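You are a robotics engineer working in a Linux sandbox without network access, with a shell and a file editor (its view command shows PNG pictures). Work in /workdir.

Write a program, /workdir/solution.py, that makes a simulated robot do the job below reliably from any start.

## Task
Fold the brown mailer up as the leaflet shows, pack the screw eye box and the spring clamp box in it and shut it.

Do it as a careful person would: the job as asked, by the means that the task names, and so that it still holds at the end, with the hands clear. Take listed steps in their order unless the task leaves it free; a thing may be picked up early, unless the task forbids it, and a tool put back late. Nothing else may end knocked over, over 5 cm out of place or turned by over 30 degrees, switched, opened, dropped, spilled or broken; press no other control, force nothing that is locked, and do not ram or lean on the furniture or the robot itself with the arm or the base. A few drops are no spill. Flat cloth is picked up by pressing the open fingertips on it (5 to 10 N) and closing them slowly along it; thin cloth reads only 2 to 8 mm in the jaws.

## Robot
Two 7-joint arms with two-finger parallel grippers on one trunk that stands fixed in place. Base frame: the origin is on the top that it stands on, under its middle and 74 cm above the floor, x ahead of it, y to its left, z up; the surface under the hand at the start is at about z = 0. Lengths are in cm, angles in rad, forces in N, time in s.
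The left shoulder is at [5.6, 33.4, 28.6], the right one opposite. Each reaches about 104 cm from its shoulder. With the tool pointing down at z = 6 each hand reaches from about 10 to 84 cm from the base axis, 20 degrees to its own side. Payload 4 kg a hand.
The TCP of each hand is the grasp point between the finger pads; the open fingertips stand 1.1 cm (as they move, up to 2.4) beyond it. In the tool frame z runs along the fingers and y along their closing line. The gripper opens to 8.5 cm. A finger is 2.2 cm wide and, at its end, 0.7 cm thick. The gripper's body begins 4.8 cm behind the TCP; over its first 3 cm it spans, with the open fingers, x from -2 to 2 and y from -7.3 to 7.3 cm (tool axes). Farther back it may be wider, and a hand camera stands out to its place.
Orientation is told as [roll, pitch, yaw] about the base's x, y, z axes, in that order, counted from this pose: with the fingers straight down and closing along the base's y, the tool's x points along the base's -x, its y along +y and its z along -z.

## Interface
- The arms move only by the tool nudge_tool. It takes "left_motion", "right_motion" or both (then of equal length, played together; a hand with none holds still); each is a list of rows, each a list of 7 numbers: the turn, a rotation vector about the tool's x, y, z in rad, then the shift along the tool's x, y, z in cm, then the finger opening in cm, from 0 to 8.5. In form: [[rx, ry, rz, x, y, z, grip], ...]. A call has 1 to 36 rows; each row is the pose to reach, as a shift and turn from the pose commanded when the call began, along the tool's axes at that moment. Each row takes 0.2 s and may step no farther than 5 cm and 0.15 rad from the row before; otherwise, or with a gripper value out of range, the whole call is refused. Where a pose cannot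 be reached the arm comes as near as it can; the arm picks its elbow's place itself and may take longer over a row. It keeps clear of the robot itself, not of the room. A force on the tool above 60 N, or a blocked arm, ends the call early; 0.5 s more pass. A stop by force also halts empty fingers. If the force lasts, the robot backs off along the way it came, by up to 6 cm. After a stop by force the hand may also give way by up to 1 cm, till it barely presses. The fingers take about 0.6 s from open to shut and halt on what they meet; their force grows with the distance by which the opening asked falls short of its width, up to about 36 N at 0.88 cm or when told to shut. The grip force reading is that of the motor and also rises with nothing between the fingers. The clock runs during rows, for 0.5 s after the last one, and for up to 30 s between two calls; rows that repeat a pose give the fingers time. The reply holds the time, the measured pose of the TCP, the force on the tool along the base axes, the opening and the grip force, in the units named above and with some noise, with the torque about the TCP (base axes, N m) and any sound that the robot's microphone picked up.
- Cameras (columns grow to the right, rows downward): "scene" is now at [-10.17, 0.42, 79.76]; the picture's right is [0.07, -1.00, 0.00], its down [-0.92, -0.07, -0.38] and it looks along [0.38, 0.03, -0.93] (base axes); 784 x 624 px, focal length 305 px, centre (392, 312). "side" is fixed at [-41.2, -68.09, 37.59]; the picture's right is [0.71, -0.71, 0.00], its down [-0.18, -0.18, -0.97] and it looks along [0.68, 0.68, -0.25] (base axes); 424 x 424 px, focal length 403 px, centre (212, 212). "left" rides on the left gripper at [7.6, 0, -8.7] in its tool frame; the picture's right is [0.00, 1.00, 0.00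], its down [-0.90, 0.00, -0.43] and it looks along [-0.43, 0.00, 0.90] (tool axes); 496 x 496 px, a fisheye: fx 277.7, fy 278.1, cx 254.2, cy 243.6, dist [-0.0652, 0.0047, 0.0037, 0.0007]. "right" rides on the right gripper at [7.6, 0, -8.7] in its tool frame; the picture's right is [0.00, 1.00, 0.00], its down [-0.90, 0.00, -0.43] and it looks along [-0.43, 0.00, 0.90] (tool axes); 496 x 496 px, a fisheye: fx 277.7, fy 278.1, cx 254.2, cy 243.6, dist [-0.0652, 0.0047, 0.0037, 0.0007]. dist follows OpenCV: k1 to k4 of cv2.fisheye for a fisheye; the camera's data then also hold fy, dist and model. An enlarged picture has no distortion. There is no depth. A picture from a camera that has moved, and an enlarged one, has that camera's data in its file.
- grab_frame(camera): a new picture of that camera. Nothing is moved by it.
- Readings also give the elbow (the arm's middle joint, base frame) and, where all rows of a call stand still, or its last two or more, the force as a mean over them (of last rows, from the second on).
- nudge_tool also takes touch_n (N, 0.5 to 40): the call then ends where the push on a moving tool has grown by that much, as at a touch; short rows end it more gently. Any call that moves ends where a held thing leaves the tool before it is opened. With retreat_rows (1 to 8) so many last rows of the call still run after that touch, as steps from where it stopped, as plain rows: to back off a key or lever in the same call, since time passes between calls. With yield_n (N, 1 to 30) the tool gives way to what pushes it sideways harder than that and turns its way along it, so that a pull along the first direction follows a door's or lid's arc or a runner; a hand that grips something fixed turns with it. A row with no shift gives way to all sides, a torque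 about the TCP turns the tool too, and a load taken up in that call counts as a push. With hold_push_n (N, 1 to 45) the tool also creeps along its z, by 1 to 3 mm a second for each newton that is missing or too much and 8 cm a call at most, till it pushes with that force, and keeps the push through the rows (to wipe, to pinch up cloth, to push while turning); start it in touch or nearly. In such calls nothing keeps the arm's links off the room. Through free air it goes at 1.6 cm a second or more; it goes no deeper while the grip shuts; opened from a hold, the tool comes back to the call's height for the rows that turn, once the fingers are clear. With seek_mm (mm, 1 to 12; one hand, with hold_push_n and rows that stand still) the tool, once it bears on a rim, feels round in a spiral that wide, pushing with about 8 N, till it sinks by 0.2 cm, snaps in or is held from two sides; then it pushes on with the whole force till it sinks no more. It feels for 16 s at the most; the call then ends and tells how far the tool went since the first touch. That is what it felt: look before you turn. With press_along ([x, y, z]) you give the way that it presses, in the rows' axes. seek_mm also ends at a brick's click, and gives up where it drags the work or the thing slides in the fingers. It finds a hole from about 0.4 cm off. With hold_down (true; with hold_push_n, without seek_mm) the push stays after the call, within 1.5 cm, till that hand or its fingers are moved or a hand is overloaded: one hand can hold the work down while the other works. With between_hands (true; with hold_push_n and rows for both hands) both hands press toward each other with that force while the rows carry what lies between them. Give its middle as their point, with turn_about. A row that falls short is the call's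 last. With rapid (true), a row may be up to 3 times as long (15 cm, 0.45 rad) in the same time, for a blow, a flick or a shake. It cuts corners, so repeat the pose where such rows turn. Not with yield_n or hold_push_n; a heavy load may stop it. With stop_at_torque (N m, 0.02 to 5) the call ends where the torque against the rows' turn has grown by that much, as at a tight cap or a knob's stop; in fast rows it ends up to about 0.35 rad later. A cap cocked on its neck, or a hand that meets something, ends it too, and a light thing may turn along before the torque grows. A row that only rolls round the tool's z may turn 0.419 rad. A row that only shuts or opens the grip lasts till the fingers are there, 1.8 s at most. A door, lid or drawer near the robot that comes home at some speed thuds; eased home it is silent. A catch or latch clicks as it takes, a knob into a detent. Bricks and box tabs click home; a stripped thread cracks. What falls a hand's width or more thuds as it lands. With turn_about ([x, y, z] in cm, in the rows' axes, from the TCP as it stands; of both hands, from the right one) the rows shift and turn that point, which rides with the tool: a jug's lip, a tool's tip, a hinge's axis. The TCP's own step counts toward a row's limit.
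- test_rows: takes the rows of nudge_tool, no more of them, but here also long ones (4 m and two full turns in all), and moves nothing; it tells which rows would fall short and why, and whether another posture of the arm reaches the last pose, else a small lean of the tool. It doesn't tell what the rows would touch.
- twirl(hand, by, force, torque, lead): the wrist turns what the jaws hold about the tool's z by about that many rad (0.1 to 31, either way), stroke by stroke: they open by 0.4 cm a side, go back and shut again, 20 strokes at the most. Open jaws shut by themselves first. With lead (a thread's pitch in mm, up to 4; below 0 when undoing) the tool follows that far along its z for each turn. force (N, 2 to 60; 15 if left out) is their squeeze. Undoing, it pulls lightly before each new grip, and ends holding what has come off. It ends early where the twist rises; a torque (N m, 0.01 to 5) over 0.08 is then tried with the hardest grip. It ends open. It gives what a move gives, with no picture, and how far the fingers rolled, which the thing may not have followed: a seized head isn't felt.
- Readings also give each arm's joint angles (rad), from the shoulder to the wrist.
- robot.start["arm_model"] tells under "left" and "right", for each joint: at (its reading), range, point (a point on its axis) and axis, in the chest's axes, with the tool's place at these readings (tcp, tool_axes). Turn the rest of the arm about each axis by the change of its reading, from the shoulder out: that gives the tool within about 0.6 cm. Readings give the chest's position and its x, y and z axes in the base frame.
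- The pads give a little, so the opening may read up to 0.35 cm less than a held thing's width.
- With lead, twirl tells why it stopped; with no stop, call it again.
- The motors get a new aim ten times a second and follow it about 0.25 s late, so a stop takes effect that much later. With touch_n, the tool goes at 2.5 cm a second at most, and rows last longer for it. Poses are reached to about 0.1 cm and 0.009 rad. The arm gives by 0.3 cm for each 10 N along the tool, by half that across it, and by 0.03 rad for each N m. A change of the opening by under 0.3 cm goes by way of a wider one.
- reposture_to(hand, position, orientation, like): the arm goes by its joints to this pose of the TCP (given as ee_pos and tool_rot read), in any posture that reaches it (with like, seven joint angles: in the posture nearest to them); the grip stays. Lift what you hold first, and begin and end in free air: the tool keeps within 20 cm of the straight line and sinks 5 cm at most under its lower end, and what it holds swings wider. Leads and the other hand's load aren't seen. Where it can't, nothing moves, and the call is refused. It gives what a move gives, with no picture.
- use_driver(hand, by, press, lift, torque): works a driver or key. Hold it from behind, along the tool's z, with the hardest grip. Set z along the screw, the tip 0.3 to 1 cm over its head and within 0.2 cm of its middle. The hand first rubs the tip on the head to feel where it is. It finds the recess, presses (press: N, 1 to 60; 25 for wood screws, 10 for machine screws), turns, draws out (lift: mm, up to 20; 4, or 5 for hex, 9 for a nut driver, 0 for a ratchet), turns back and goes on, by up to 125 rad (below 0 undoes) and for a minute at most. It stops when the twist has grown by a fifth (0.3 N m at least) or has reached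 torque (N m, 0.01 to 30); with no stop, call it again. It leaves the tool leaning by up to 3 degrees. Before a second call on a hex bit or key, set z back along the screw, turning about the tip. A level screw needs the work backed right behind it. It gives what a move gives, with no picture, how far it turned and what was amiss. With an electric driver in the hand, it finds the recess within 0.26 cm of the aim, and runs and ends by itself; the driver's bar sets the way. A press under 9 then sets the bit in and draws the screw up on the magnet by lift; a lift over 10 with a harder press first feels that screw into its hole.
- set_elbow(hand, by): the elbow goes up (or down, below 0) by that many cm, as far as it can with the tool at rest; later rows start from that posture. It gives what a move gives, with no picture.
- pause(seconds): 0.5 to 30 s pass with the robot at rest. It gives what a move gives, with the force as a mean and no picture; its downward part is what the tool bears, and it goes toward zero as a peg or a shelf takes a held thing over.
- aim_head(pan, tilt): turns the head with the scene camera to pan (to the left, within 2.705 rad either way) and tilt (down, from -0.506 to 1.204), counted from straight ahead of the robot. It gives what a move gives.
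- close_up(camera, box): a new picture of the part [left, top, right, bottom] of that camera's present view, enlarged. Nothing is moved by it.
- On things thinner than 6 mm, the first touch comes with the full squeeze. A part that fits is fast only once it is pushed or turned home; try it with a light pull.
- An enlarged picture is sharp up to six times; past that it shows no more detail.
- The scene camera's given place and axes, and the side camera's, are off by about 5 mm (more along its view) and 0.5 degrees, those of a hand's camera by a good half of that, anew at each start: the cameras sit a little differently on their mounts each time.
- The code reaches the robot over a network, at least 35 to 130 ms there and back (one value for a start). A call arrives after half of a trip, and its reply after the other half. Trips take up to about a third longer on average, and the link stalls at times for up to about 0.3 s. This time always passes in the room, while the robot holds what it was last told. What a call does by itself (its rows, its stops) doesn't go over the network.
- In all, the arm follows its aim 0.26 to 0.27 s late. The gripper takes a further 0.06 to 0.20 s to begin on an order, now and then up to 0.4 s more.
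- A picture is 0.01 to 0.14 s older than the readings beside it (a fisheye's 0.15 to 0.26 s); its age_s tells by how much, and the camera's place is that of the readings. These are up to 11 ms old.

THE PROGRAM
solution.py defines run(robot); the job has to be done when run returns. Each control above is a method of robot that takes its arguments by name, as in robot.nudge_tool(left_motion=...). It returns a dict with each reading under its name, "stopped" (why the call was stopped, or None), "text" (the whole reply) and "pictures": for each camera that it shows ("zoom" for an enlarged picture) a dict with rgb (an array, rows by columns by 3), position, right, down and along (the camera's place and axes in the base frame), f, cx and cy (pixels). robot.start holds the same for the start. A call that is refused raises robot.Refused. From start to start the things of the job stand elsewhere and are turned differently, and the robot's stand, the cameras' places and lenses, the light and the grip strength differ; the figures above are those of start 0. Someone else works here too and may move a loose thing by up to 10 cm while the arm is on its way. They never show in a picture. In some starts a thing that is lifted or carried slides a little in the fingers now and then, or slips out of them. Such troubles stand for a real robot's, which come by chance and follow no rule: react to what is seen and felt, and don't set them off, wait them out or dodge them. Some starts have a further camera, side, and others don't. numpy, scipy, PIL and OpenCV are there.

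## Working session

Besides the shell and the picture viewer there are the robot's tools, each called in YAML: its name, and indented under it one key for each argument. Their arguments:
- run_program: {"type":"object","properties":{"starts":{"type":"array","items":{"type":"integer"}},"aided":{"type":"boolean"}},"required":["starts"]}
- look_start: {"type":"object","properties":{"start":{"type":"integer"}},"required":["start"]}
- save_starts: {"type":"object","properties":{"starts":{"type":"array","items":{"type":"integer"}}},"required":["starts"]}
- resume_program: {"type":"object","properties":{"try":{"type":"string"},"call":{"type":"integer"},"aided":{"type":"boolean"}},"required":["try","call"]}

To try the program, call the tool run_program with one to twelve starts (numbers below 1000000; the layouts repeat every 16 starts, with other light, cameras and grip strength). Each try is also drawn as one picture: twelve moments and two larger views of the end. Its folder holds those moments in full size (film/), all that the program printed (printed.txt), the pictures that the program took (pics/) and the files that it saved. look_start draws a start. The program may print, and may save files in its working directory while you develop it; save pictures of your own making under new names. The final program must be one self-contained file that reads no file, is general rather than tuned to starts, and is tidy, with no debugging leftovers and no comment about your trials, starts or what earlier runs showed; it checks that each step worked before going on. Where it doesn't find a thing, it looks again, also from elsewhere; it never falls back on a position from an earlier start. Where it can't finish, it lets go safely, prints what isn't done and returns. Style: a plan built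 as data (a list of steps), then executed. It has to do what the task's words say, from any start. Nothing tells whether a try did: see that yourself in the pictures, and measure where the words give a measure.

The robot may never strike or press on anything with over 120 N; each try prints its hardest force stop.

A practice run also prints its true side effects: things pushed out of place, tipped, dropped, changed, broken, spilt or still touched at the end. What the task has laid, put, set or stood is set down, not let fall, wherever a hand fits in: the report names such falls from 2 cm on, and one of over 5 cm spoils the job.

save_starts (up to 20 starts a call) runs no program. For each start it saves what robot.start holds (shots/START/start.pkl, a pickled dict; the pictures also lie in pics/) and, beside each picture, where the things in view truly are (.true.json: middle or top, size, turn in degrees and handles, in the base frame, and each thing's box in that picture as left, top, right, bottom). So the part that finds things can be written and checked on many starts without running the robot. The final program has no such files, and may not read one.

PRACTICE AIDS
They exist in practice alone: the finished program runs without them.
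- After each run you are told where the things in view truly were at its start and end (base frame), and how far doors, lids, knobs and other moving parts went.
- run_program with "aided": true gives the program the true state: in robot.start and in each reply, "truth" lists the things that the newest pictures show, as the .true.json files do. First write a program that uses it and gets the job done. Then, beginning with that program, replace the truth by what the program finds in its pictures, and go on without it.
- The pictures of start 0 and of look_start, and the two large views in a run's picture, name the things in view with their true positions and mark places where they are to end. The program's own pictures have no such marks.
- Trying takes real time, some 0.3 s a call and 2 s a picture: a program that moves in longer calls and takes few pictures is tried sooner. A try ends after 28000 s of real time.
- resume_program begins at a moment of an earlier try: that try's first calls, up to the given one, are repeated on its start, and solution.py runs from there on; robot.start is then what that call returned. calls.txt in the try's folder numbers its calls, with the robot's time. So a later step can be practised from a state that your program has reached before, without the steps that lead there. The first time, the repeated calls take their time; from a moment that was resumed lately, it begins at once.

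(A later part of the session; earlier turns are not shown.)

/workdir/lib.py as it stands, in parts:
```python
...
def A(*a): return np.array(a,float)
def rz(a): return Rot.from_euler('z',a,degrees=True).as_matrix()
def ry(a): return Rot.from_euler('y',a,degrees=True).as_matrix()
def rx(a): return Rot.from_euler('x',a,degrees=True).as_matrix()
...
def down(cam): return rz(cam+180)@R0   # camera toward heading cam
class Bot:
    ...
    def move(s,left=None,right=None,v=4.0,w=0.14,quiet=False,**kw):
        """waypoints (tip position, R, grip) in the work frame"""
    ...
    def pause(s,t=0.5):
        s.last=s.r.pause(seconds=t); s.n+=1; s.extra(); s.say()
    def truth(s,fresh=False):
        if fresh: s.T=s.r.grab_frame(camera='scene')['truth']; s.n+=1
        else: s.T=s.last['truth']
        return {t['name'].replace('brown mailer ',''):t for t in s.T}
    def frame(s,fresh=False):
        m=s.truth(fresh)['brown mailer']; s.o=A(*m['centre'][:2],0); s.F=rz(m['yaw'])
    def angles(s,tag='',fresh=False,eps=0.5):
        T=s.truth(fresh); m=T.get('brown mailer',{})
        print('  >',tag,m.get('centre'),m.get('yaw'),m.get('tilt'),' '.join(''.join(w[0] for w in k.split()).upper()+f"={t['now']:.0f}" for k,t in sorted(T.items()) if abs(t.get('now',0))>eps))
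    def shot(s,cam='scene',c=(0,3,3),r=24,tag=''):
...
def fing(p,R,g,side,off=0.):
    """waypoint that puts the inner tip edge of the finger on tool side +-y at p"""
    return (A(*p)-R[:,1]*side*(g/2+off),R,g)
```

resume_program:
  try: "008_start2"
  call: 2
  aided: true

```text
start 2: the program ran to its end; ended at 23 s after 17 calls; force stops 0; side effects: parcel is still touched; picture: runs/010_start2/film.png
truly, at the start (base frame, cm): brown mailer middle [24.8, -12.2, 0.2], turned 114.0 degrees; screw eye box middle [19.1, -37.0, 1.0], turned 74.0 degrees; brown mailer inside top [24.4, -12.4, 0.3], turned 114.0 degrees; spring clamp box middle [21.8, 23.3, 0.9], turned 58.0 degrees; brown mailer front wall middle [32.2, -8.9, 0.2], turned to 0.0 degrees (shut 90.0, open 0.0); brown mailer left inner wall middle [32.2, -28.8, 0.2], turned to 0.0 degrees (shut 90.0, open 0.0); brown mailer left front ear middle [36.7, -19.3, 0.2], turned to -0.0 degrees (shut 90.0, open 0.0); brown mailer right front ear middle [27.4, 1.4, 0.2], turned to -0.0 degrees (shut 90.0, open 0.0); brown mailer left wall top middle [31.0, -26.1, 0.2], turned to 0.0 degrees (shut 90.0, open 0.0); brown mailer left outer wall middle [29.7, -23.2, 0.2], turned to -0.0 degrees (shut 90.0, open 0.0)
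truly, at the end (base frame, cm): brown mailer middle [24.7, -12.3, 0.2], turned 114.0 degrees; screw eye box middle [19.1, -37.0, 1.0], turned 74.0 degrees; brown mailer inside top [24.3, -12.5, 0.3], turned 114.0 degrees; spring clamp box middle [21.8, 23.3, 0.9], turned 58.0 degrees; brown mailer back wall middle [17.2, -15.6, 0.2], turned to 0.0 degrees (shut 90.0, open 0.0); brown mailer front wall middle [32.1, -9.1, 0.7], turned to 10.7 degrees (shut 90.0, open 0.0); brown mailer left front ear middle [36.6, -19.5, 0.6], turned to -0.0 degrees (shut 90.0, open 0.0); brown mailer left back ear middle [22.0, -26.0, 0.2], turned to 0.0 degrees (shut 90.0, open 0.0); brown mailer right back ear middle [12.8, -5.2, 0.2], turned to 0.0 degrees (shut 90.0, open 0.0); brown mailer left outer wall middle [29.6, -23.4, 0.2], turned to 0.0 degrees (shut 90.0, open 0.0); brown mailer right outer wall middle [19.8, -1.3, 0.2], turned to 0.0 degrees (shut 90.0, open 0.0); brown mailer lid middle [9.9, -18.9, 0.2], turned to -0.0 degrees (shut 90.0, open 0.0); brown mailer right front ear middle [27.4, 1.3, 0.6], turned to 0.0 degrees (shut 90.0, open 0.0); brown mailer left wall top middle [30.9, -26.2, 0.2], turned to -0.0 degrees (shut 90.0, open 0.0); brown mailer right wall top middle [18.5, 1.5, 0.2], turned to -0.0 degrees (shut 90.0, open 0.0); brown mailer left lid wing middle [14.0, -28.2, 0.2], turned to -0.0 degrees (shut 90.0, open 0.0)
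truly, parts that move: brown mailer front wall turns from 90 (shut) to 0 (open) degrees: 0 at the start, 0 to 32.6 on the way, 10.7 at the end; brown mailer left inner wall turns from 90 (shut) to 0 (open) degrees: 0 at the start, 0 to 0 on the way, 0 at the end; brown mailer left front ear turns from 90 (shut) to 0 (open) degrees: -0 at the start, -0 to -0 on the way, -0 at the end; brown mailer right front ear turns from 90 (shut) to 0 (open) degrees: -0 at the start, -0 to -0 on the way, 0 at the end; brown mailer left wall top turns from 90 (shut) to 0 (open) degrees: 0 at the start, 0 to 0 on the way, -0 at the end; brown mailer left outer wall turns from 90 (shut) to 0 (open) degrees: -0 at the start, -0 to -0 on the way, 0 at the end; brown mailer right outer wall turns from 90 (shut) to 0 (open) degrees: -0 at the start, -0 to -0 on the way, 0 at the end; brown mailer right back ear turns from 90 (shut) to 0 (open) degrees: 0 at the start, 0 to 0 on the way, 0 at the end
#2 t=8.0 L [-0.05  3.49  0.21] e[0. 0. 0.] F[ 8.4 -0.8 29.8] g8.6
===== 6 1.0 1
#4 t=11.2 R [-3.03 -8.91  0.24] e[-0.03 -0.75  0.18] F[ -2.7 -10.2  -0.2] g3.74
  >  [24.8, -12.2, 0.2] 114.0 0 
#5 t=12.1 R [-3.03 -8.87  0.6 ] e[-0.03 -0.73  0.15] F[ -3.4 -11.5  -0.8] g3.74
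  > (5,) [24.7, -12.3, 0.2] 114.0 0 FW=5
#6 t=12.9 R [-3.06 -8.86  0.74] e[-0.06 -0.74  0.06] F[-3.3 -9.9 -1.4] g3.72
  > (8,) [24.7, -12.3, 0.2] 114.0 0 FW=6
#7 t=13.8 R [-3.06 -8.78  0.96] e[-0.06 -0.71  0.05] F[ -5.  -11.   -1.1] g3.75
  > (11,) [24.7, -12.3, 0.2] 114.0 0 FW=8
#8 t=14.6 R [-3.07 -8.75  1.25] e[-0.07 -0.72  0.11] F[ -3.6 -10.1  -1.7] g3.75
  > (14,) [24.7, -12.3, 0.2] 114.0 0 FW=12
#9 t=15.4 R [-3.08 -8.66  1.46] e[-0.08 -0.69  0.09] F[ -2.  -11.4  -1.2] g3.75
  > (17,) [24.7, -12.3, 0.2] 114.0 0 FW=14
#10 t=16.3 R [-3.09 -8.58  1.65] e[-0.09 -0.7   0.06] F[ -3.3 -10.7  -1. ] g3.75
  > (20,) [24.7, -12.3, 0.2] 114.0 0 FW=15
#11 t=17.1 R [-3.07 -8.43  2.05] e[-0.07 -0.69  0.09] F[ -2.2 -10.3  -1.8] g3.75
  > (25,) [24.7, -12.3, 0.2] 114.0 0 FW=20
#12 t=18.0 R [-3.08 -8.25  2.47] e[-0.08 -0.69  0.16] F[ -1.9 -10.6  -0.2] g3.75
  > (30,) [24.7, -12.3, 0.2] 114.0 0 FW=24
#13 t=18.8 R [-3.08 -7.88  3.15] e[-0.08 -0.77  0.2 ] F[ -2.1 -10.9   0.7] g3.7
  > (40,) [24.7, -12.3, 0.2] 114.0 0 FW=32
  > let go [24.7, -12.3, 0.2] 114.0 0 FW=11
#17 t=22.7 L [-0.13  3.62  0.21] e[-0.08  0.12 -0.  ] F[ 6.4  0.6 29.2] g8.6 R [ -2.83 -11.31   3.22] e[ 0.17 -0.05  0.03] F[-1.  -0.3  0.6] g3.53
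  >  [24.7, -12.3, 0.2] 114.0 0 FW=11
```

```bash
cd /workdir
cat > e1.py <<'E'
def run(robot):
    b=Bot(robot); b.frame(); u=-3
    def arc(a,rr,R,g): return fing((u,-5.4-rr*np.cos(D(a))-0.15*np.sin(D(a)),rr*np.sin(D(a))),R,g,-1)
    Rr=rx(30)@down(180); g=4
    b.move(right=[fing((u,-12,1.5),Rr,g,-1),fing((u,-11.5,0.5),Rr,g,-1),fing((u,-10.3,0.6),Rr,g,-1)],v=1); b.angles()
    b.move(right=[arc(a,4.6,Rr,g) for a in(20,30,40,50,60)],v=1); b.angles()
    b.move(right=[arc(a,4.6,Rr,g) for a in(45,30)],v=1); b.angles('free')
    b.move(right=[arc(45,4.6,Rr,g),arc(60,4.6,Rr,g),arc(60,2.5,Rr,g)],v=1); b.angles()
    def pin(a,g,rr=2.5): return ((u,-5.4-rr*np.cos(D(a)),0.1+rr*np.sin(D(a))),rx(90-a)@down(180),g)
    b.move(right=[pin(60,0.3),pin(60,0),pin(60,0)],v=0.5); b.angles('pinched')
    b.move(left=[((0,3.5,3),),((15,3.5,20),)])
    for a in(90,110,125):
        b.move(right=[pin(x,0) for x in np.linspace(a-25,a,4)]); b.angles(a)
        b.move(right=[pin(a-8,2),pin(a-22,5),pin(a-22,5)]); b.angles('free')
        b.pause(3); b.angles('later')
        f=b.truth()['front wall']['now']; b.frame()
        b.move(right=[pin(f,3),pin(f,0),pin(f,0)]); b.angles('pinched')
    b.shot('side',(0,0,3),16)
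E
./mk e1.py
```

```text
(no output)
```

resume_program:
  try: "010_start2"
  call: 19
  aided: true

```text
start 2: the program ran to its end; ended at 70 s after 20 calls; force stops 0; side effects: parcel front is still touched; picture: runs/011_start2/film.png
truly, at the start (base frame, cm): brown mailer middle [24.8, -12.2, 0.2], turned 114.0 degrees; screw eye box middle [19.1, -37.0, 1.0], turned 74.0 degrees; brown mailer inside top [24.4, -12.4, 0.3], turned 114.0 degrees; spring clamp box middle [21.8, 23.3, 0.9], turned 58.0 degrees; brown mailer front wall middle [32.2, -8.9, 0.2], turned to 0.0 degrees (shut 90.0, open 0.0); brown mailer left inner wall middle [32.2, -28.8, 0.2], turned to 0.0 degrees (shut 90.0, open 0.0); brown mailer left front ear middle [36.7, -19.3, 0.2], turned to -0.0 degrees (shut 90.0, open 0.0); brown mailer right front ear middle [27.4, 1.4, 0.2], turned to -0.0 degrees (shut 90.0, open 0.0); brown mailer left wall top middle [31.0, -26.1, 0.2], turned to 0.0 degrees (shut 90.0, open 0.0); brown mailer left outer wall middle [29.7, -23.2, 0.2], turned to -0.0 degrees (shut 90.0, open 0.0)
truly, at the end (base frame, cm): brown mailer middle [19.9, -13.3, 0.2], turned 113.0 degrees; screw eye box middle [18.5, -37.3, 1.0], turned 78.0 degrees; brown mailer inside top [19.5, -13.4, 0.3], turned 113.0 degrees; spring clamp box middle [21.8, 23.3, 0.9], turned 58.0 degrees; brown mailer front wall middle [24.8, -11.2, 2.9], turned to 90.5 degrees (shut 90.0, open 0.0); brown mailer left front ear middle [29.2, -21.6, 2.8], turned to -0.0 degrees (shut 90.0, open 0.0); brown mailer left outer wall middle [24.6, -24.4, 0.2], turned to 0.1 degrees (shut 90.0, open 0.0); brown mailer left wall top middle [25.8, -27.3, 0.2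], turned to 0.0 degrees (shut 90.0, open 0.0); brown mailer back wall middle [12.3, -16.5, 0.2], turned to 0.0 degrees (shut 90.0, open 0.0); brown mailer right front ear middle [20.4, -0.7, 2.8], turned to 0.0 degrees (shut 90.0, open 0.0); brown mailer left back ear middle [16.9, -26.9, 0.2], turned to 0.1 degrees (shut 90.0, open 0.0); brown mailer left inner wall middle [27.0, -30.1, 0.2], turned to 0.0 degrees (shut 90.0, open 0.0); brown mailer right outer wall middle [15.1, -2.1, 0.2], turned to 0.1 degrees (shut 90.0, open 0.0); brown mailer right wall top middle [13.9, 0.7, 0.2], turned to 0.0 degrees (shut 90.0, open 0.0); brown mailer right inner wall middle [12.7, 3.5, 0.2], turned to 0.0 degrees (shut 90.0, open 0.0); brown mailer right back ear middle [8.0, -6.0, 0.2], turned to 0.1 degrees (shut 90.0, open 0.0)
truly, parts that move: brown mailer front wall turns from 90 (shut) to 0 (open) degrees: 0 at the start, 0 to 99.8 on the way, 90.5 at the end; brown mailer left inner wall turns from 90 (shut) to 0 (open) degrees: 0 at the start, 0 to 0 on the way, 0 at the end; brown mailer left front ear turns from 90 (shut) to 0 (open) degrees: -0 at the start, -0 to -0 on the way, -0 at the end; brown mailer right front ear turns from 90 (shut) to 0 (open) degrees: -0 at the start, -0 to -0 on the way, 0 at the end; brown mailer left wall top turns from 90 (shut) to 0 (open) degrees: 0 at the start, 0 to 0 on the way, 0 at the end; brown mailer left outer wall turns from 90 (shut) to 0 (open) degrees: -0 at the start, -0 to 0.2 on the way, 0.1 at the end; brown mailer right outer wall turns from 90 (shut) to 0 (open) degrees: -0 at the start, -0 to 0.2 on the way, 0.1 at the end; brown mailer right back ear turns from 90 (shut) to 0 (open) degrees: 0 at the start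, 0 to 0.1 on the way, 0.1 at the end
 t=27.1 R [-3.1  -6.28  5.02] e[-0.1  -0.19  0.04] F[-0.  -4.5 -1.6] g4.13
  >  [24.7, -12.3, 0.2] 114.0 0 FW=57
#3 t=28.6 R [-3.08 -7.65  3.39] e[-0.08  0.08  0.09] F[ 0.3 -2.1 -0.6] g4.01
  > free [24.7, -12.3, 0.2] 114.0 0 FW=36
#4 t=30.6 R [-3.23 -5.14  3.16] e[-0.23 -0.09 -0.01] F[-0.  -2.7 -0.8] g4.12
  >  [24.7, -12.4, 0.2] 114.0 0 FW=58
#5 t=32.7 R [-3.19 -6.58  2.29] e[-0.19  0.07  0.03] F[-0.1 -2.8  0.3] g0.28
  > pinched [24.7, -12.4, 0.2] 114.0 0 FW=60
#6 t=34.9 L [15.5   3.45 18.72] e[ 0.5  -0.05 -1.28] F[ 0.1 -0.9  0.1] g8.52
#7 t=36.9 R [-3.07 -5.25  2.73] e[-0.07  0.15  0.13] F[-1.  -0.1  1.1] g0.28
  > 90 [24.5, -12.3, 0.2] 114.0 1 BW=1 FW=89
#8 t=38.4 R [-3.06 -6.18  2.38] e[-0.06  0.15 -0.03] F[-0.  -0.8  0.8] g5.02
  > free [22.8, -12.9, 0.2] 114.0 0 FW=43
#9 t=42.0 L [15.43  3.44 18.71] e[ 0.43 -0.06 -1.29] F[ 0.2  0.1 -0.8] g8.52 R [-3.06 -6.16  2.38] e[-0.06  0.18 -0.03] F[-0.5 -0.6  0.7] g5.02
  > later [22.8, -12.9, 0.2] 114.0 0 FW=43
#10 t=44.7 R [-3.11 -7.06  1.82] e[-0.11  0.17  0.02] F[ 0.2 -0.1  1. ] g0.27
  > pinched [22.8, -13.0, 0.2] 114.0 0 FW=43
   ! right hand out of reach, approached as far as the arm can: row 11 (row 11: joint 4 at its end (1 is at the sho
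#11 t=47.7 R [-2.96 -4.93  2.63] e[0. 0. 0.] F[0.4 0.1 1.5] g0.27
  > 110 [22.7, -12.9, 0.2] 114.0 1 BW=1 FW=100
#12 t=52.9 R [-3.17 -5.47  2.51] e[-0.17  0.02 -0.08] F[-0.7  1.  -1.1] g5.01
  > free [20.6, -13.9, 0.2] 113.0 0 FW=55
#13 t=56.5 L [15.21  1.46 18.71] e[ 0.43 -0.06 -1.29] F[-0.4 -0.1  0.4] g8.52 R [-3.17 -5.47  2.5 ] e[-0.17  0.02 -0.09] F[0.5 0.7 0. ] g5.01
  > later [20.6, -13.9, 0.2] 113.0 0 FW=55
#14 t=59.3 R [-3.15 -6.9   2.07] e[-0.15 -0.07 -0.08] F[-0.1 -1.7 -0.5] g0.27
  > pinched [20.8, -13.8, 0.2] 113.0 0 FW=55
   ! right hand out of reach, approached as far as the arm can: row 7 (row 7: joint 4 at its end (1 is at the shoul
#15 t=62.1 R [-3.2  -5.07  2.51] e[0. 0. 0.] F[-0.6  0.9  1.3] g0.27
  > 125 [20.6, -14.0, 0.2] 113.0 0 FW=98
   ! right hand out of reach, approached as far as the arm can: row 1 (row 1: joint 4 at its end (1 is at the shoul
#16 t=63.5 R [-3.2  -4.98  2.95] e[0. 0. 0.] F[1.2 1.8 5. ] g0.64
  > free [20.0, -13.8, 0.2] 113.0 0 FW=91
#17 t=67.1 L [15.25 -0.68 18.71] e[ 0.44 -0.04 -1.29] F[ 0.1  0.3 -0.1] g8.52 R [-3.2  -4.98  2.95] e[0. 0. 0.] F[0.9 1.8 5.4] g0.64
  > later [20.0, -13.8, 0.2] 113.0 0 FW=91
#18 t=69.4 R [-2.99 -5.45  2.7 ] e[ 0.01 -0.09  0.1 ] F[0.3 1.2 5.1] g0.27
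  > pinched [19.9, -13.3, 0.2] 113.0 0 FW=91
```

```bash
cd /workdir; tail -3 runs/010*/calls.txt; ./last >/dev/null
```

```text
17 19.0 s close_up
18 20.1 s nudge_tool
19 22.7 s pause
```

```bash
cd /workdir
cat >> lib.py <<'E'
def T(cam,lu=0,lv=0): return rx(-lv)@ry(lu)@down(cam)
def pad(p,R,g,n): return (A(*p)+np.sign(R[:,1]@A(*n))*R[:,1]*g/2,R,g)
def sind(a): return np.sin(D(a))
def cosd(a): return np.cos(D(a))
def hold(b,h,u,v,R,g=0,N=30,z=None):
    b.move(**{h:([((u,v,z),R,g)] if z else [])+[((u,v,1.5),R,g),((u,v,0.6),)]},quiet=True)
    b.move(**{h:[((u,v,0.2),)]*3},hold_push_n=N,hold_down=True)
def J(b): print('   q',*[A(*b.last[h+'_joint angles']) for h in('left','right')])
E
cat > e1.py <<'E'
def run(robot):
    b=Bot(robot); b.frame(); g=3.5
    Rl=T(0,0,-6); Rr=T(180); u=5.8
    def fw(a,r,dz,u=u): return pad((u,-5.4-r*cosd(a)-0.15*sind(a),dz+r*sind(a)),Rl,g,(0,1,0))
    b.move(right=((-8,0,16),Rr,4),left=((10,-10,16),Rl,g),quiet=True); J(b)
    hold(b,'right',-6,2,Rr,4,35)
    b.move(left=fw(0,6.2,0.7)); J(b)
    b.move(left=[fw(0,5.9,-0.13),fw(0,4.5,-0.13)],v=0.4); b.angles()
    b.move(left=[fw(a,4.5,-0.13) for a in range(5,51,5)],v=1); b.angles()
    b.move(left=[fw(35,4.8,0),fw(25,6.5,0),fw(0,6.5,0.15)],v=1.5); b.angles('free')
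    b.move(left=[fw(15,5.0,-1.1)]+[fw(a,5.1,-1.2) for a in range(25,86,10)],v=1.5); b.angles()
    for top in(120,135):
        b.move(left=[fw(a,4.0,0.3) for a in np.linspace(95,top,4)],v=1.5); b.angles(top)
        b.move(left=[fw(a,4.0,0.3) for a in np.linspace(top-10,top-75,5)],v=1.5); b.angles('free')
    b.frame()
    b.move(left=[((u,-8,10),),((10,10,10),T(-20)),])
    n=A(-sind(20),-cosd(20),0); Rb=rz(-20)@T(0,0,6)
    def bw(a,push,dz):
        e=A(10,19.86,0)+n*push; r=e[1]-5.4
        return pad((e[0],5.4+r*cosd(a),dz+r*sind(a)),Rb,g,n)
    b.move(left=[bw(0,-0.8,4),bw(0,-0.8,0.7)]); J(b)
    b.move(left=[bw(0,-0.5,-0.13),bw(0,0.6,-0.13)],v=0.4); b.angles()
    for aa in((3,6,9,12),(15,18,21,24),(28,32,36,40)):
        b.move(left=[bw(a,0.6+a*0.005,-0.13) for a in aa],v=1.5); b.angles(aa)
    b.shot('side',(0,5,5),18)
    b.move(left=[bw(30,0.5,0),bw(20,0,0),bw(15,-1.5,0)],v=1.5); b.angles('free')
E
sed -i 's/l\[:110\]/l[:230]/' lib.py
./mk e1.py
```

```text
(no output)
```

run_program:
  starts: [2]
  aided: true

```text
start 2: the program ran to its end; ended at 37 s after 20 calls; force stops 0; side effects: parcel is still touched; picture: runs/012_start2/film.png
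truly, at the start (base frame, cm): brown mailer middle [24.8, -12.2, 0.2], turned 114.0 degrees; screw eye box middle [19.1, -37.0, 1.0], turned 74.0 degrees; brown mailer inside top [24.4, -12.4, 0.3], turned 114.0 degrees; spring clamp box middle [21.8, 23.3, 0.9], turned 58.0 degrees; brown mailer front wall middle [32.2, -8.9, 0.2], turned to 0.0 degrees (shut 90.0, open 0.0); brown mailer left inner wall middle [32.2, -28.8, 0.2], turned to 0.0 degrees (shut 90.0, open 0.0); brown mailer left front ear middle [36.7, -19.3, 0.2], turned to -0.0 degrees (shut 90.0, open 0.0); brown mailer right front ear middle [27.4, 1.4, 0.2], turned to -0.0 degrees (shut 90.0, open 0.0); brown mailer left wall top middle [31.0, -26.1, 0.2], turned to 0.0 degrees (shut 90.0, open 0.0); brown mailer left outer wall middle [29.7, -23.2, 0.2], turned to -0.0 degrees (shut 90.0, open 0.0)
truly, at the end (base frame, cm): brown mailer middle [24.8, -12.2, 0.2], turned 114.0 degrees; screw eye box middle [19.1, -37.0, 1.0], turned 74.0 degrees; brown mailer inside top [24.4, -12.4, 0.3], turned 114.0 degrees; spring clamp box middle [21.8, 23.3, 0.9], turned 58.0 degrees; brown mailer left outer wall middle [29.8, -23.2, 0.2], turned to 0.1 degrees (shut 90.0, open 0.0); brown mailer right lid wing middle [5.8, -9.6, 0.2], turned to 0.3 degrees (shut 90.0, open 0.0); brown mailer left back ear middle [22.1, -25.8, 0.2], turned to 0.1 degrees (shut 90.0, open 0.0); brown mailer back wall middle [17.3, -15.6, 0.2], turned to 0.4 degrees (shut 90.0, open 0.0); brown mailer left wall top middle [31.0, -26.0, 0.2], turned to -0.0 degrees (shut 90.0, open 0.0); brown mailer left front ear middle [36.7, -19.2, 0.2], turned to 0.0 degrees (shut 90.0, open 0.0); brown mailer lid middle [10.0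, -18.9, 0.2], turned to -0.0 degrees (shut 90.0, open 0.0); brown mailer front wall middle [32.2, -8.8, 0.2], turned to 0.1 degrees (shut 90.0, open 0.0); brown mailer tuck flap middle [3.1, -22.0, 0.2], turned to -0.3 degrees (shut 90.0, open 0.0); brown mailer left inner wall middle [32.3, -28.8, 0.2], turned to -0.0 degrees (shut 90.0, open 0.0); brown mailer right back ear middle [12.8, -5.2, 0.2], turned to 0.0 degrees (shut 90.0, open 0.0); brown mailer left lid wing middle [14.2, -28.2, 0.2], turned to 0.0 degrees (shut 90.0, open 0.0)
truly, parts that move: brown mailer front wall turns from 90 (shut) to 0 (open) degrees: 0 at the start, 0 to 0.1 on the way, 0.1 at the end; brown mailer left inner wall turns from 90 (shut) to 0 (open) degrees: 0 at the start, 0 to 0 on the way, -0 at the end; brown mailer left front ear turns from 90 (shut) to 0 (open) degrees: -0 at the start, -0 to -0 on the way, 0 at the end; brown mailer right front ear turns from 90 (shut) to 0 (open) degrees: -0 at the start, -0 to -0 on the way, 0 at the end; brown mailer left wall top turns from 90 (shut) to 0 (open) degrees: 0 at the start, 0 to 0 on the way, -0 at the end; brown mailer left outer wall turns from 90 (shut) to 0 (open) degrees: -0 at the start, -0 to 0.1 on the way, 0.1 at the end; brown mailer left back ear turns from 90 (shut) to 0 (open) degrees: 0 at the start, 0 to 0.1 on the way, 0.1 at the end; brown mailer right outer wall turns from 90 (shut) to 0 (open) degrees: -0 at the start, -0 to -0 on the way, 0 at the end
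   q [ 0.21  0.55 -0.93  1.81  0.39  1.02  3.01] [ 0.8   0.06  0.26  2.26 -0.02  0.82 -1.68]
#3 t=7.0 R [-5.97  2.11  0.21] e[0. 0. 0.] F[-2.   1.9 35. ] g4.15
#4 t=8.5 L [  5.79 -10.01   0.77] e[-0.01 -0.15 -0.12] F[0.6 0.2 0.2] g3.52
   q [ 0.35  0.92 -0.84  1.82  0.79  0.8   2.72] [ 0.66  0.54  0.04  2.53 -0.27  0.07 -1.52]
#5 t=10.5 L [ 5.74 -8.88  0.17] e[-0.06 -0.72  0.12] F[-1.9 -8.7  3.2] g3.72
  >  [24.7, -12.2, 0.2] 114.0 0 
#6 t=13.2 L [ 5.78 -6.61  3.63] e[-0.02  0.05  0.13] F[-0.1 -0.9 -0.6] g3.53
  >  [24.6, -12.2, 0.2] 115.0 0 
#7 t=14.8 L [  5.82 -10.22   0.33] e[ 0.02 -0.06  0.  ] F[-0.3 -0.1  0.9] g3.53
  > free [24.6, -12.2, 0.2] 115.0 0 
#8 t=17.3 L [ 5.93 -4.25  4.17] e[0.13 0.01 0.11] F[-0.6 -0.4 -0.6] g3.53
  >  [24.6, -12.2, 0.2] 115.0 0 
#9 t=18.7 L [ 5.84 -1.89  4.02] e[ 0.04 -0.1   0.08] F[-0.5  0.2 -0.4] g3.53
  > 120 [24.6, -12.2, 0.2] 115.0 0 
#10 t=20.3 L [ 5.95 -6.63  3.24] e[ 0.15 -0.04 -0.08] F[-0.8  0.2  0.2] g3.53
  > free [24.6, -12.2, 0.2] 115.0 0 
#11 t=22.2 L [ 5.75 -1.    3.36] e[-0.05 -0.06  0.05] F[ 0.6  0.2 -0.2] g3.53
  > 135 [24.6, -12.2, 0.2] 115.0 0 
#12 t=23.8 L [ 5.86 -5.76  4.07] e[0.06 0.03 0.12] F[ 0.   0.8 -0.1] g3.53
  > free [24.6, -12.2, 0.2] 115.0 0 
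#13 t=26.6 L [10.25 10.21 10.09] e[0.25 0.21 0.09] F[-0.1 -1.3 -0.4] g3.53
#14 t=28.9 L [ 9.79 19.11  0.88] e[0.11 0.13 0.  ] F[-0.1 -0.3  0.2] g3.53
   q [ 1.23  0.89 -0.76  1.82  0.92  0.88  2.13] [ 0.66  0.54  0.04  2.53 -0.27  0.08 -1.51]
#15 t=30.7 L [ 9.44 18.31  0.19] e[0.24 0.65 0.14] F[3.4 6.9 1.7] g3.69
  >  [24.6, -12.2, 0.2] 115.0 0 
#16 t=32.1 L [ 9.57 17.78  2.85] e[ 0.39  0.48 -0.08] F[ 3.5  7.2 -2. ] g3.75
  > (3, 6, 9, 12) [24.7, -12.2, 0.2] 114.0 0 BW=7 L=5 RLW=5 TF=-6
#17 t=33.6 L [ 9.28 16.39  5.65] e[ 0.12  0.03 -0.  ] F[-0.2 -1.   0. ] g3.51
  > (15, 18, 21, 24) [24.8, -12.2, 0.2] 114.0 0 
#18 t=35.0 L [ 9.21 14.25  8.85] e[ 0.08 -0.01 -0.01] F[ 0.6 -0.8  0. ] g3.51
  > (28, 32, 36, 40) [24.8, -12.2, 0.2] 114.0 0 
#20 t=37.0 L [ 9.81 19.03  4.14] e[-0.11 -0.06 -0.15] F[0.6 0.9 0. ] g3.51
  > free [24.8, -12.2, 0.2] 114.0 0
```

```bash
cd /workdir; ./last | head -12
```

```text
runs/012_start2
   q [ 0.21  0.55 -0.93  1.81  0.39  1.02  3.01] [ 0.8   0.06  0.26  2.26 -0.02  0.82 -1.68]
#3 t=7.0 R [-5.97  2.11  0.21] e[0. 0. 0.] F[-2.   1.9 35. ] g4.15
#4 t=8.5 L [  5.79 -10.01   0.77] e[-0.01 -0.15 -0.12] F[0.6 0.2 0.2] g3.52
   q [ 0.35  0.92 -0.84  1.82  0.79  0.8   2.72] [ 0.66  0.54  0.04  2.53 -0.27  0.07 -1.52]
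#5 t=10.5 L [ 5.74 -8.88  0.17] e[-0.06 -0.72  0.12] F[-1.9 -8.7  3.2] g3.72
  >  [24.7, -12.2, 0.2] 114.0 0 
#6 t=13.2 L [ 5.78 -6.61  3.63] e[-0.02  0.05  0.13] F[-0.1 -0.9 -0.6] g3.53
  >  [24.6, -12.2, 0.2] 115.0 0 
#7 t=14.8 L [  5.82 -10.22   0.33] e[ 0.02 -0.06  0.  ] F[-0.3 -0.1  0.9] g3.53
  > free [24.6, -12.2, 0.2] 115.0 0 
#8 t=17.3 L [ 5.93 -4.25  4.17] e[0.13 0.01 0.11] F[-0.6 -0.4 -0.6] g3.53
```

View /workdir/v/sheet.jpg

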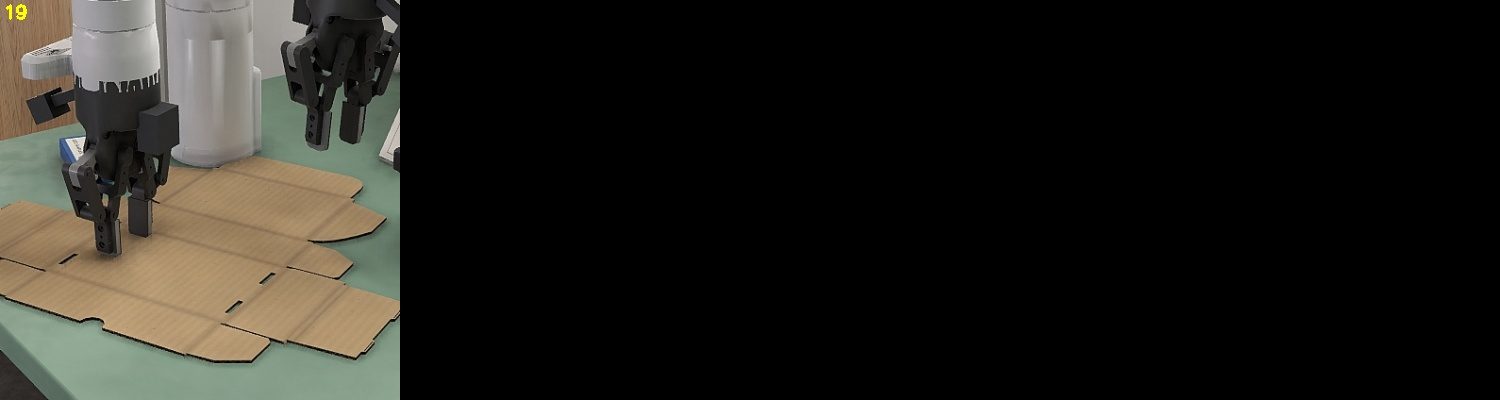

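```bash
cd /workdir
cat > e1.py <<'E'
def run(robot):
    b=Bot(robot); b.frame(); g=3.5
    Rr=T(180)
    def fw(a,r,dz,u=2.8,al=6): return pad((u,-5.4-r*cosd(a)-0.15*sind(a),dz+r*sind(a)),T(0,0,-al),g,(0,1,0))
    b.move(left=fw(0,7,3),quiet=True)
    hold(b,'right',-2.5,3,Rr,2,38)
    for push in(1.4,1.8,1.0):
        b.frame()
        b.move(left=fw(0,6.2,0.7),quiet=True)
        b.move(left=[fw(0,5.9,-0.15),fw(0,5.5-push,-0.15)],v=0.4); b.angles()
        b.move(left=[fw(a,5.5-push,-0.15+push*sind(a)) for a in range(4,21,4)],v=1); b.angles()
        b.move(left=[fw(a,5.5-push,-0.15+push*sind(a)) for a in range(24,45,4)],v=1); b.angles()
        b.move(left=[fw(35,5,0),fw(25,6.5,0),fw(0,6.5,0.3)],v=1.5,quiet=True); b.angles('free')
        if b.truth()['front wall']['now']>3: break
    else: return
    b.move(right=((-2.5,3,1.5),),left=fw(0,6.5,0.3,6,15),quiet=True)
    hold(b,'right',-6,1.5,Rr,2,35)
    b.move(left=[fw(15,5.0,-1.0,6,15)]+[fw(a,5.0,-1.0,6,15) for a in range(25,86,10)],v=1.5); b.angles()
    for top in(120,135):
        b.move(left=[fw(a,4.0,0.3,6,10) for a in np.linspace(95,top,4)],v=1.5); b.angles(top)
        b.move(left=[fw(a,4.0,0.3,6,20) for a in np.linspace(top-10,top-75,5)],v=1.5); b.angles('free')
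    b.shot('side',(0,0,5),18)
E
./mk e1.py
```

```text
(no output)
```

resume_program:
  try: "012_start2"
  call: 1
  aided: true

```text
start 2: the program ran to its end; ended at 32 s after 18 calls; force stops 0; side effects: parcel is still touched; parcel front is still touched; picture: runs/013_start2/film.png
truly, at the start (base frame, cm): brown mailer middle [24.8, -12.2, 0.2], turned 114.0 degrees; screw eye box middle [19.1, -37.0, 1.0], turned 74.0 degrees; brown mailer inside top [24.4, -12.4, 0.3], turned 114.0 degrees; spring clamp box middle [21.8, 23.3, 0.9], turned 58.0 degrees; brown mailer front wall middle [32.2, -8.9, 0.2], turned to 0.0 degrees (shut 90.0, open 0.0); brown mailer left inner wall middle [32.2, -28.8, 0.2], turned to 0.0 degrees (shut 90.0, open 0.0); brown mailer left front ear middle [36.7, -19.3, 0.2], turned to -0.0 degrees (shut 90.0, open 0.0); brown mailer right front ear middle [27.4, 1.4, 0.2], turned to -0.0 degrees (shut 90.0, open 0.0); brown mailer left wall top middle [31.0, -26.1, 0.2], turned to 0.0 degrees (shut 90.0, open 0.0); brown mailer left outer wall middle [29.7, -23.2, 0.2], turned to -0.0 degrees (shut 90.0, open 0.0)
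truly, at the end (base frame, cm): brown mailer middle [24.6, -12.2, 0.2], turned 115.0 degrees; screw eye box middle [19.1, -37.0, 1.0], turned 74.0 degrees; brown mailer inside top [24.2, -12.4, 0.3], turned 115.0 degrees; spring clamp box middle [21.8, 23.3, 0.9], turned 58.0 degrees; brown mailer left outer wall middle [29.7, -23.2, 0.2], turned to 0.1 degrees (shut 90.0, open 0.0); brown mailer right front ear middle [25.8, 0.9, 2.4], turned to -0.0 degrees (shut 90.0, open 0.0); brown mailer front wall middle [30.7, -9.4, 2.5], turned to 60.6 degrees (shut 90.0, open 0.0); brown mailer left back ear middle [22.1, -25.9, 0.2], turned to 0.1 degrees (shut 90.0, open 0.0); brown mailer left wall top middle [31.0, -26.0, 0.2], turned to -0.0 degrees (shut 90.0, open 0.0); brown mailer left front ear middle [35.4, -19.7, 2.4], turned to 0.0 degrees (shut 90.0, open 0.0); brown mailer back wall middle [17.2, -15.7, 0.2], turned to 0.0 degrees (shut 90.0, open 0.0); brown mailer right outer wall middle [19.4, -1.3, 0.2], turned to 0.0 degrees (shut 90.0, open 0.0); brown mailer left inner wall middle [32.3, -28.7, 0.2], turned to -0.0 degrees (shut 90.0, open 0.0); brown mailer right wall top middle [18.1, 1.5, 0.2], turned to -0.0 degrees (shut 90.0, open 0.0); brown mailer right inner wall middle [16.9, 4.3, 0.2], turned to -0.0 degrees (shut 90.0, open 0.0); brown mailer left lid wing middle [14.2, -28.3, 0.2], turned to -0.0 degrees (shut 90.0, open 0.0)
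truly, parts that move: brown mailer front wall turns from 90 (shut) to 0 (open) degrees: 0 at the start, 0 to 117 on the way, 60.6 at the end; brown mailer left inner wall turns from 90 (shut) to 0 (open) degrees: 0 at the start, 0 to 0 on the way, -0 at the end; brown mailer left front ear turns from 90 (shut) to 0 (open) degrees: -0 at the start, -0 to -0 on the way, 0 at the end; brown mailer right front ear turns from 90 (shut) to 0 (open) degrees: -0 at the start, -0 to -0 on the way, -0 at the end; brown mailer left wall top turns from 90 (shut) to 0 (open) degrees: 0 at the start, 0 to 0 on the way, -0 at the end; brown mailer left outer wall turns from 90 (shut) to 0 (open) degrees: -0 at the start, -0 to 0.1 on the way, 0.1 at the end; brown mailer left back ear turns from 90 (shut) to 0 (open) degrees: 0 at the start, 0 to 0.1 on the way, 0.1 at the end; brown mailer right outer wall turns from 90 (shut) to 0 (open) degrees: -0 at the start, -0 to -0 on the way, 0 at the end
#3 t=9.7 R [-2.68  3.06  0.19] e[0. 0. 0.] F[ 0.3  2.7 29. ] g2.16
#5 t=13.3 L [ 2.89 -8.72  0.16] e[ 0.09 -0.96  0.13] F[  0.  -16.2   1. ] g3.9
  >  [24.7, -12.2, 0.2] 115.0 0 
#6 t=14.9 L [ 2.96 -8.4   1.9 ] e[ 0.16 -0.83 -0.01] F[  0.5 -13.4  -0.7] g3.79
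  >  [24.6, -12.2, 0.2] 115.0 0 FW=18
#7 t=16.8 L [ 2.76 -6.8   4.09] e[-0.04 -0.08  0.23] F[-0.7  2.6  0.4] g3.55
  >  [24.6, -12.2, 0.2] 115.0 0 FW=19
  > free [24.6, -12.2, 0.2] 115.0 0 FW=12
   ! stopped in row 2 (right hand): the held thing left the tool; the commanded pose is now the measured one
#11 t=22.9 R [-6.08  1.33  0.23] e[0. 0. 0.] F[-2.8  1.7 32.6] g2.19
#12 t=25.2 L [ 5.98 -4.65  4.52] e[-0.02 -0.35  0.08] F[ 0.5 -4.   0.7] g3.57
  >  [24.6, -12.2, 0.2] 115.0 0 FW=74
#13 t=26.6 L [ 5.98 -1.98  4.21] e[-0.02 -0.17  0.14] F[-0.3 -3.6  3.1] g3.57
  > 120 [24.6, -12.2, 0.2] 115.0 0 FW=110
#14 t=28.4 L [ 6.13 -6.66  3.55] e[ 0.13  0.03 -0.18] F[ 0.7 -0.9 -0.4] g3.5
  > free [24.6, -12.2, 0.2] 115.0 0 FW=55
#15 t=30.3 L [ 5.82 -1.58  3.73] e[-0.18 -0.62  0.3 ] F[ 1.  -8.2  7.7] g3.73
  > 135 [24.6, -12.2, 0.2] 115.0 0 FW=117
#16 t=32.1 L [ 6.02 -5.83  4.35] e[ 0.02  0.05 -0.01] F[ 0.8  0.5 -0.1] g3.51
  > free [24.6, -12.2, 0.2] 115.0 0 FW=61
```

```bash
cd /workdir
cat > e1.py <<'E'
def run(robot):
    b=Bot(robot); b.frame(); g=3.5
    def fw(a,r,dz,u=2.8,al=6): return pad((u,-5.4-r*cosd(a)-0.15*sind(a),dz+r*sind(a)),T(0,0,-al),g,(0,1,0))
    def free(tag):
        b.move(left=[fw(a,4.3,0.3,6,15) for a in (100,80,60,40,25)],v=2,quiet=True); b.angles(tag)
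    def fold(): b.move(left=[fw(a,4.3,0.3,6,15) for a in (40,60,80,100,112,122)],v=2); b.angles('in')
    b.move(left=fw(25,4.3,0.3,6,15),quiet=True); b.angles('rest')
    for i in range(2): fold(); free('again')
    fold()
    for t in(2,4,8): b.pause(t)
    free('after 14 s'); b.pause(5); b.angles()
E
./mk e1.py
```

```text
(no output)
```

resume_program:
  try: "013_start2"
  call: 17
  aided: true

```text
start 2: the program ran to its end; ended at 65 s after 11 calls; force stops 0; side effects: parcel is still touched; picture: runs/014_start2/film.png
truly, at the start (base frame, cm): brown mailer middle [24.8, -12.2, 0.2], turned 114.0 degrees; screw eye box middle [19.1, -37.0, 1.0], turned 74.0 degrees; brown mailer inside top [24.4, -12.4, 0.3], turned 114.0 degrees; spring clamp box middle [21.8, 23.3, 0.9], turned 58.0 degrees; brown mailer front wall middle [32.2, -8.9, 0.2], turned to 0.0 degrees (shut 90.0, open 0.0); brown mailer left inner wall middle [32.2, -28.8, 0.2], turned to 0.0 degrees (shut 90.0, open 0.0); brown mailer left front ear middle [36.7, -19.3, 0.2], turned to -0.0 degrees (shut 90.0, open 0.0); brown mailer right front ear middle [27.4, 1.4, 0.2], turned to -0.0 degrees (shut 90.0, open 0.0); brown mailer left wall top middle [31.0, -26.1, 0.2], turned to 0.0 degrees (shut 90.0, open 0.0); brown mailer left outer wall middle [29.7, -23.2, 0.2], turned to -0.0 degrees (shut 90.0, open 0.0)
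truly, at the end (base frame, cm): brown mailer middle [24.6, -12.2, 0.2], turned 115.0 degrees; screw eye box middle [19.1, -37.0, 1.0], turned 74.0 degrees; brown mailer inside top [24.2, -12.4, 0.3], turned 115.0 degrees; spring clamp box middle [21.8, 23.3, 0.9], turned 58.0 degrees; brown mailer right front ear middle [25.5, 0.8, 2.6], turned to -0.0 degrees (shut 90.0, open 0.0); brown mailer left outer wall middle [29.7, -23.2, 0.2], turned to 0.1 degrees (shut 90.0, open 0.0); brown mailer front wall middle [30.4, -9.5, 2.7], turned to 67.7 degrees (shut 90.0, open 0.0); brown mailer left back ear middle [22.2, -25.9, 0.2], turned to 0.1 degrees (shut 90.0, open 0.0); brown mailer left front ear middle [35.2, -19.8, 2.6], turned to 0.0 degrees (shut 90.0, open 0.0); brown mailer left wall top middle [31.0, -25.9, 0.2], turned to -0.0 degrees (shut 90.0, open 0.0); brown mailer back wall middle [17.2, -15.7, 0.2], turned to 0.0 degrees (shut 90.0, open 0.0); brown mailer right outer wall middle [19.4, -1.3, 0.2], turned to 0.0 degrees (shut 90.0, open 0.0); brown mailer left inner wall middle [32.3, -28.7, 0.2], turned to -0.0 degrees (shut 90.0, open 0.0); brown mailer right wall top middle [18.1, 1.5, 0.2], turned to -0.0 degrees (shut 90.0, open 0.0); brown mailer right inner wall middle [16.8, 4.3, 0.2], turned to -0.0 degrees (shut 90.0, open 0.0); brown mailer left lid wing middle [14.2, -28.4, 0.2], turned to 0.0 degrees (shut 90.0, open 0.0)
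truly, parts that move: brown mailer front wall turns from 90 (shut) to 0 (open) degrees: 0 at the start, 0 to 117 on the way, 67.7 at the end; brown mailer left inner wall turns from 90 (shut) to 0 (open) degrees: 0 at the start, 0 to 0 on the way, -0 at the end; brown mailer left front ear turns from 90 (shut) to 0 (open) degrees: -0 at the start, -0 to -0 on the way, 0 at the end; brown mailer right front ear turns from 90 (shut) to 0 (open) degrees: -0 at the start, -0 to -0 on the way, -0 at the end; brown mailer left wall top turns from 90 (shut) to 0 (open) degrees: 0 at the start, 0 to 0 on the way, -0 at the end; brown mailer left outer wall turns from 90 (shut) to 0 (open) degrees: -0 at the start, -0 to 0.1 on the way, 0.1 at the end; brown mailer left back ear turns from 90 (shut) to 0 (open) degrees: 0 at the start, 0 to 0.1 on the way, 0.1 at the end; brown mailer right outer wall turns from 90 (shut) to 0 (open) degrees: -0 at the start, -0 to -0 on the way, 0 at the end
  > rest [24.6, -12.2, 0.2] 115.0 0 FW=60
#2 t=34.8 L [ 6.01 -1.81  4.52] e[ 0.01 -0.25  0.12] F[-0.1 -4.2  2.4] g3.63
  > in [24.6, -12.2, 0.2] 115.0 0 FW=115
  > again [24.6, -12.2, 0.2] 115.0 0 FW=62
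#4 t=38.3 L [ 6.09 -1.83  4.54] e[ 0.09 -0.27  0.14] F[ 0.6 -3.9  3.3] g3.59
  > in [24.6, -12.2, 0.2] 115.0 0 FW=115
  > again [24.6, -12.2, 0.2] 115.0 0 FW=63
#6 t=41.8 L [ 6.03 -1.77  4.44] e[ 0.03 -0.21  0.04] F[ 0.4 -5.   3.6] g3.66
  > in [24.6, -12.2, 0.2] 115.0 0 FW=115
#7 t=44.4 L [ 6.04 -1.75  4.43] e[ 0.04 -0.19  0.03] F[ 1.  -4.5  3.3] g3.66 R [-6.12  1.3   0.23] e[-0.01  0.05  0.01] F[-2.9  2.5 36.2] g2.12
#8 t=49.0 L [ 6.04 -1.74  4.43] e[ 0.04 -0.18  0.03] F[ 0.6 -3.5  3.3] g3.57 R [-6.12  1.3   0.23] e[-0.01  0.05  0.01] F[-1.2  2.8 36.2] g2.12
#9 t=57.6 L [ 6.05 -1.73  4.43] e[ 0.05 -0.17  0.03] F[ 1.  -4.3  3.9] g3.57 R [-6.12  1.3   0.23] e[-0.01  0.05  0.01] F[-2.9  2.9 36.3] g2.12
  > after 14 s [24.6, -12.2, 0.2] 115.0 0 FW=68
#11 t=64.8 L [ 6.08 -7.7   2.61] e[ 0.08 -0.03  0.04] F[-0.9  0.4  0. ] g3.52 R [-6.1   1.24  0.22] e[ 0.01 -0.01  0.  ] F[-2.5  2.  35.8] g2.17
  >  [24.6, -12.2, 0.2] 115.0 0 FW=68
```

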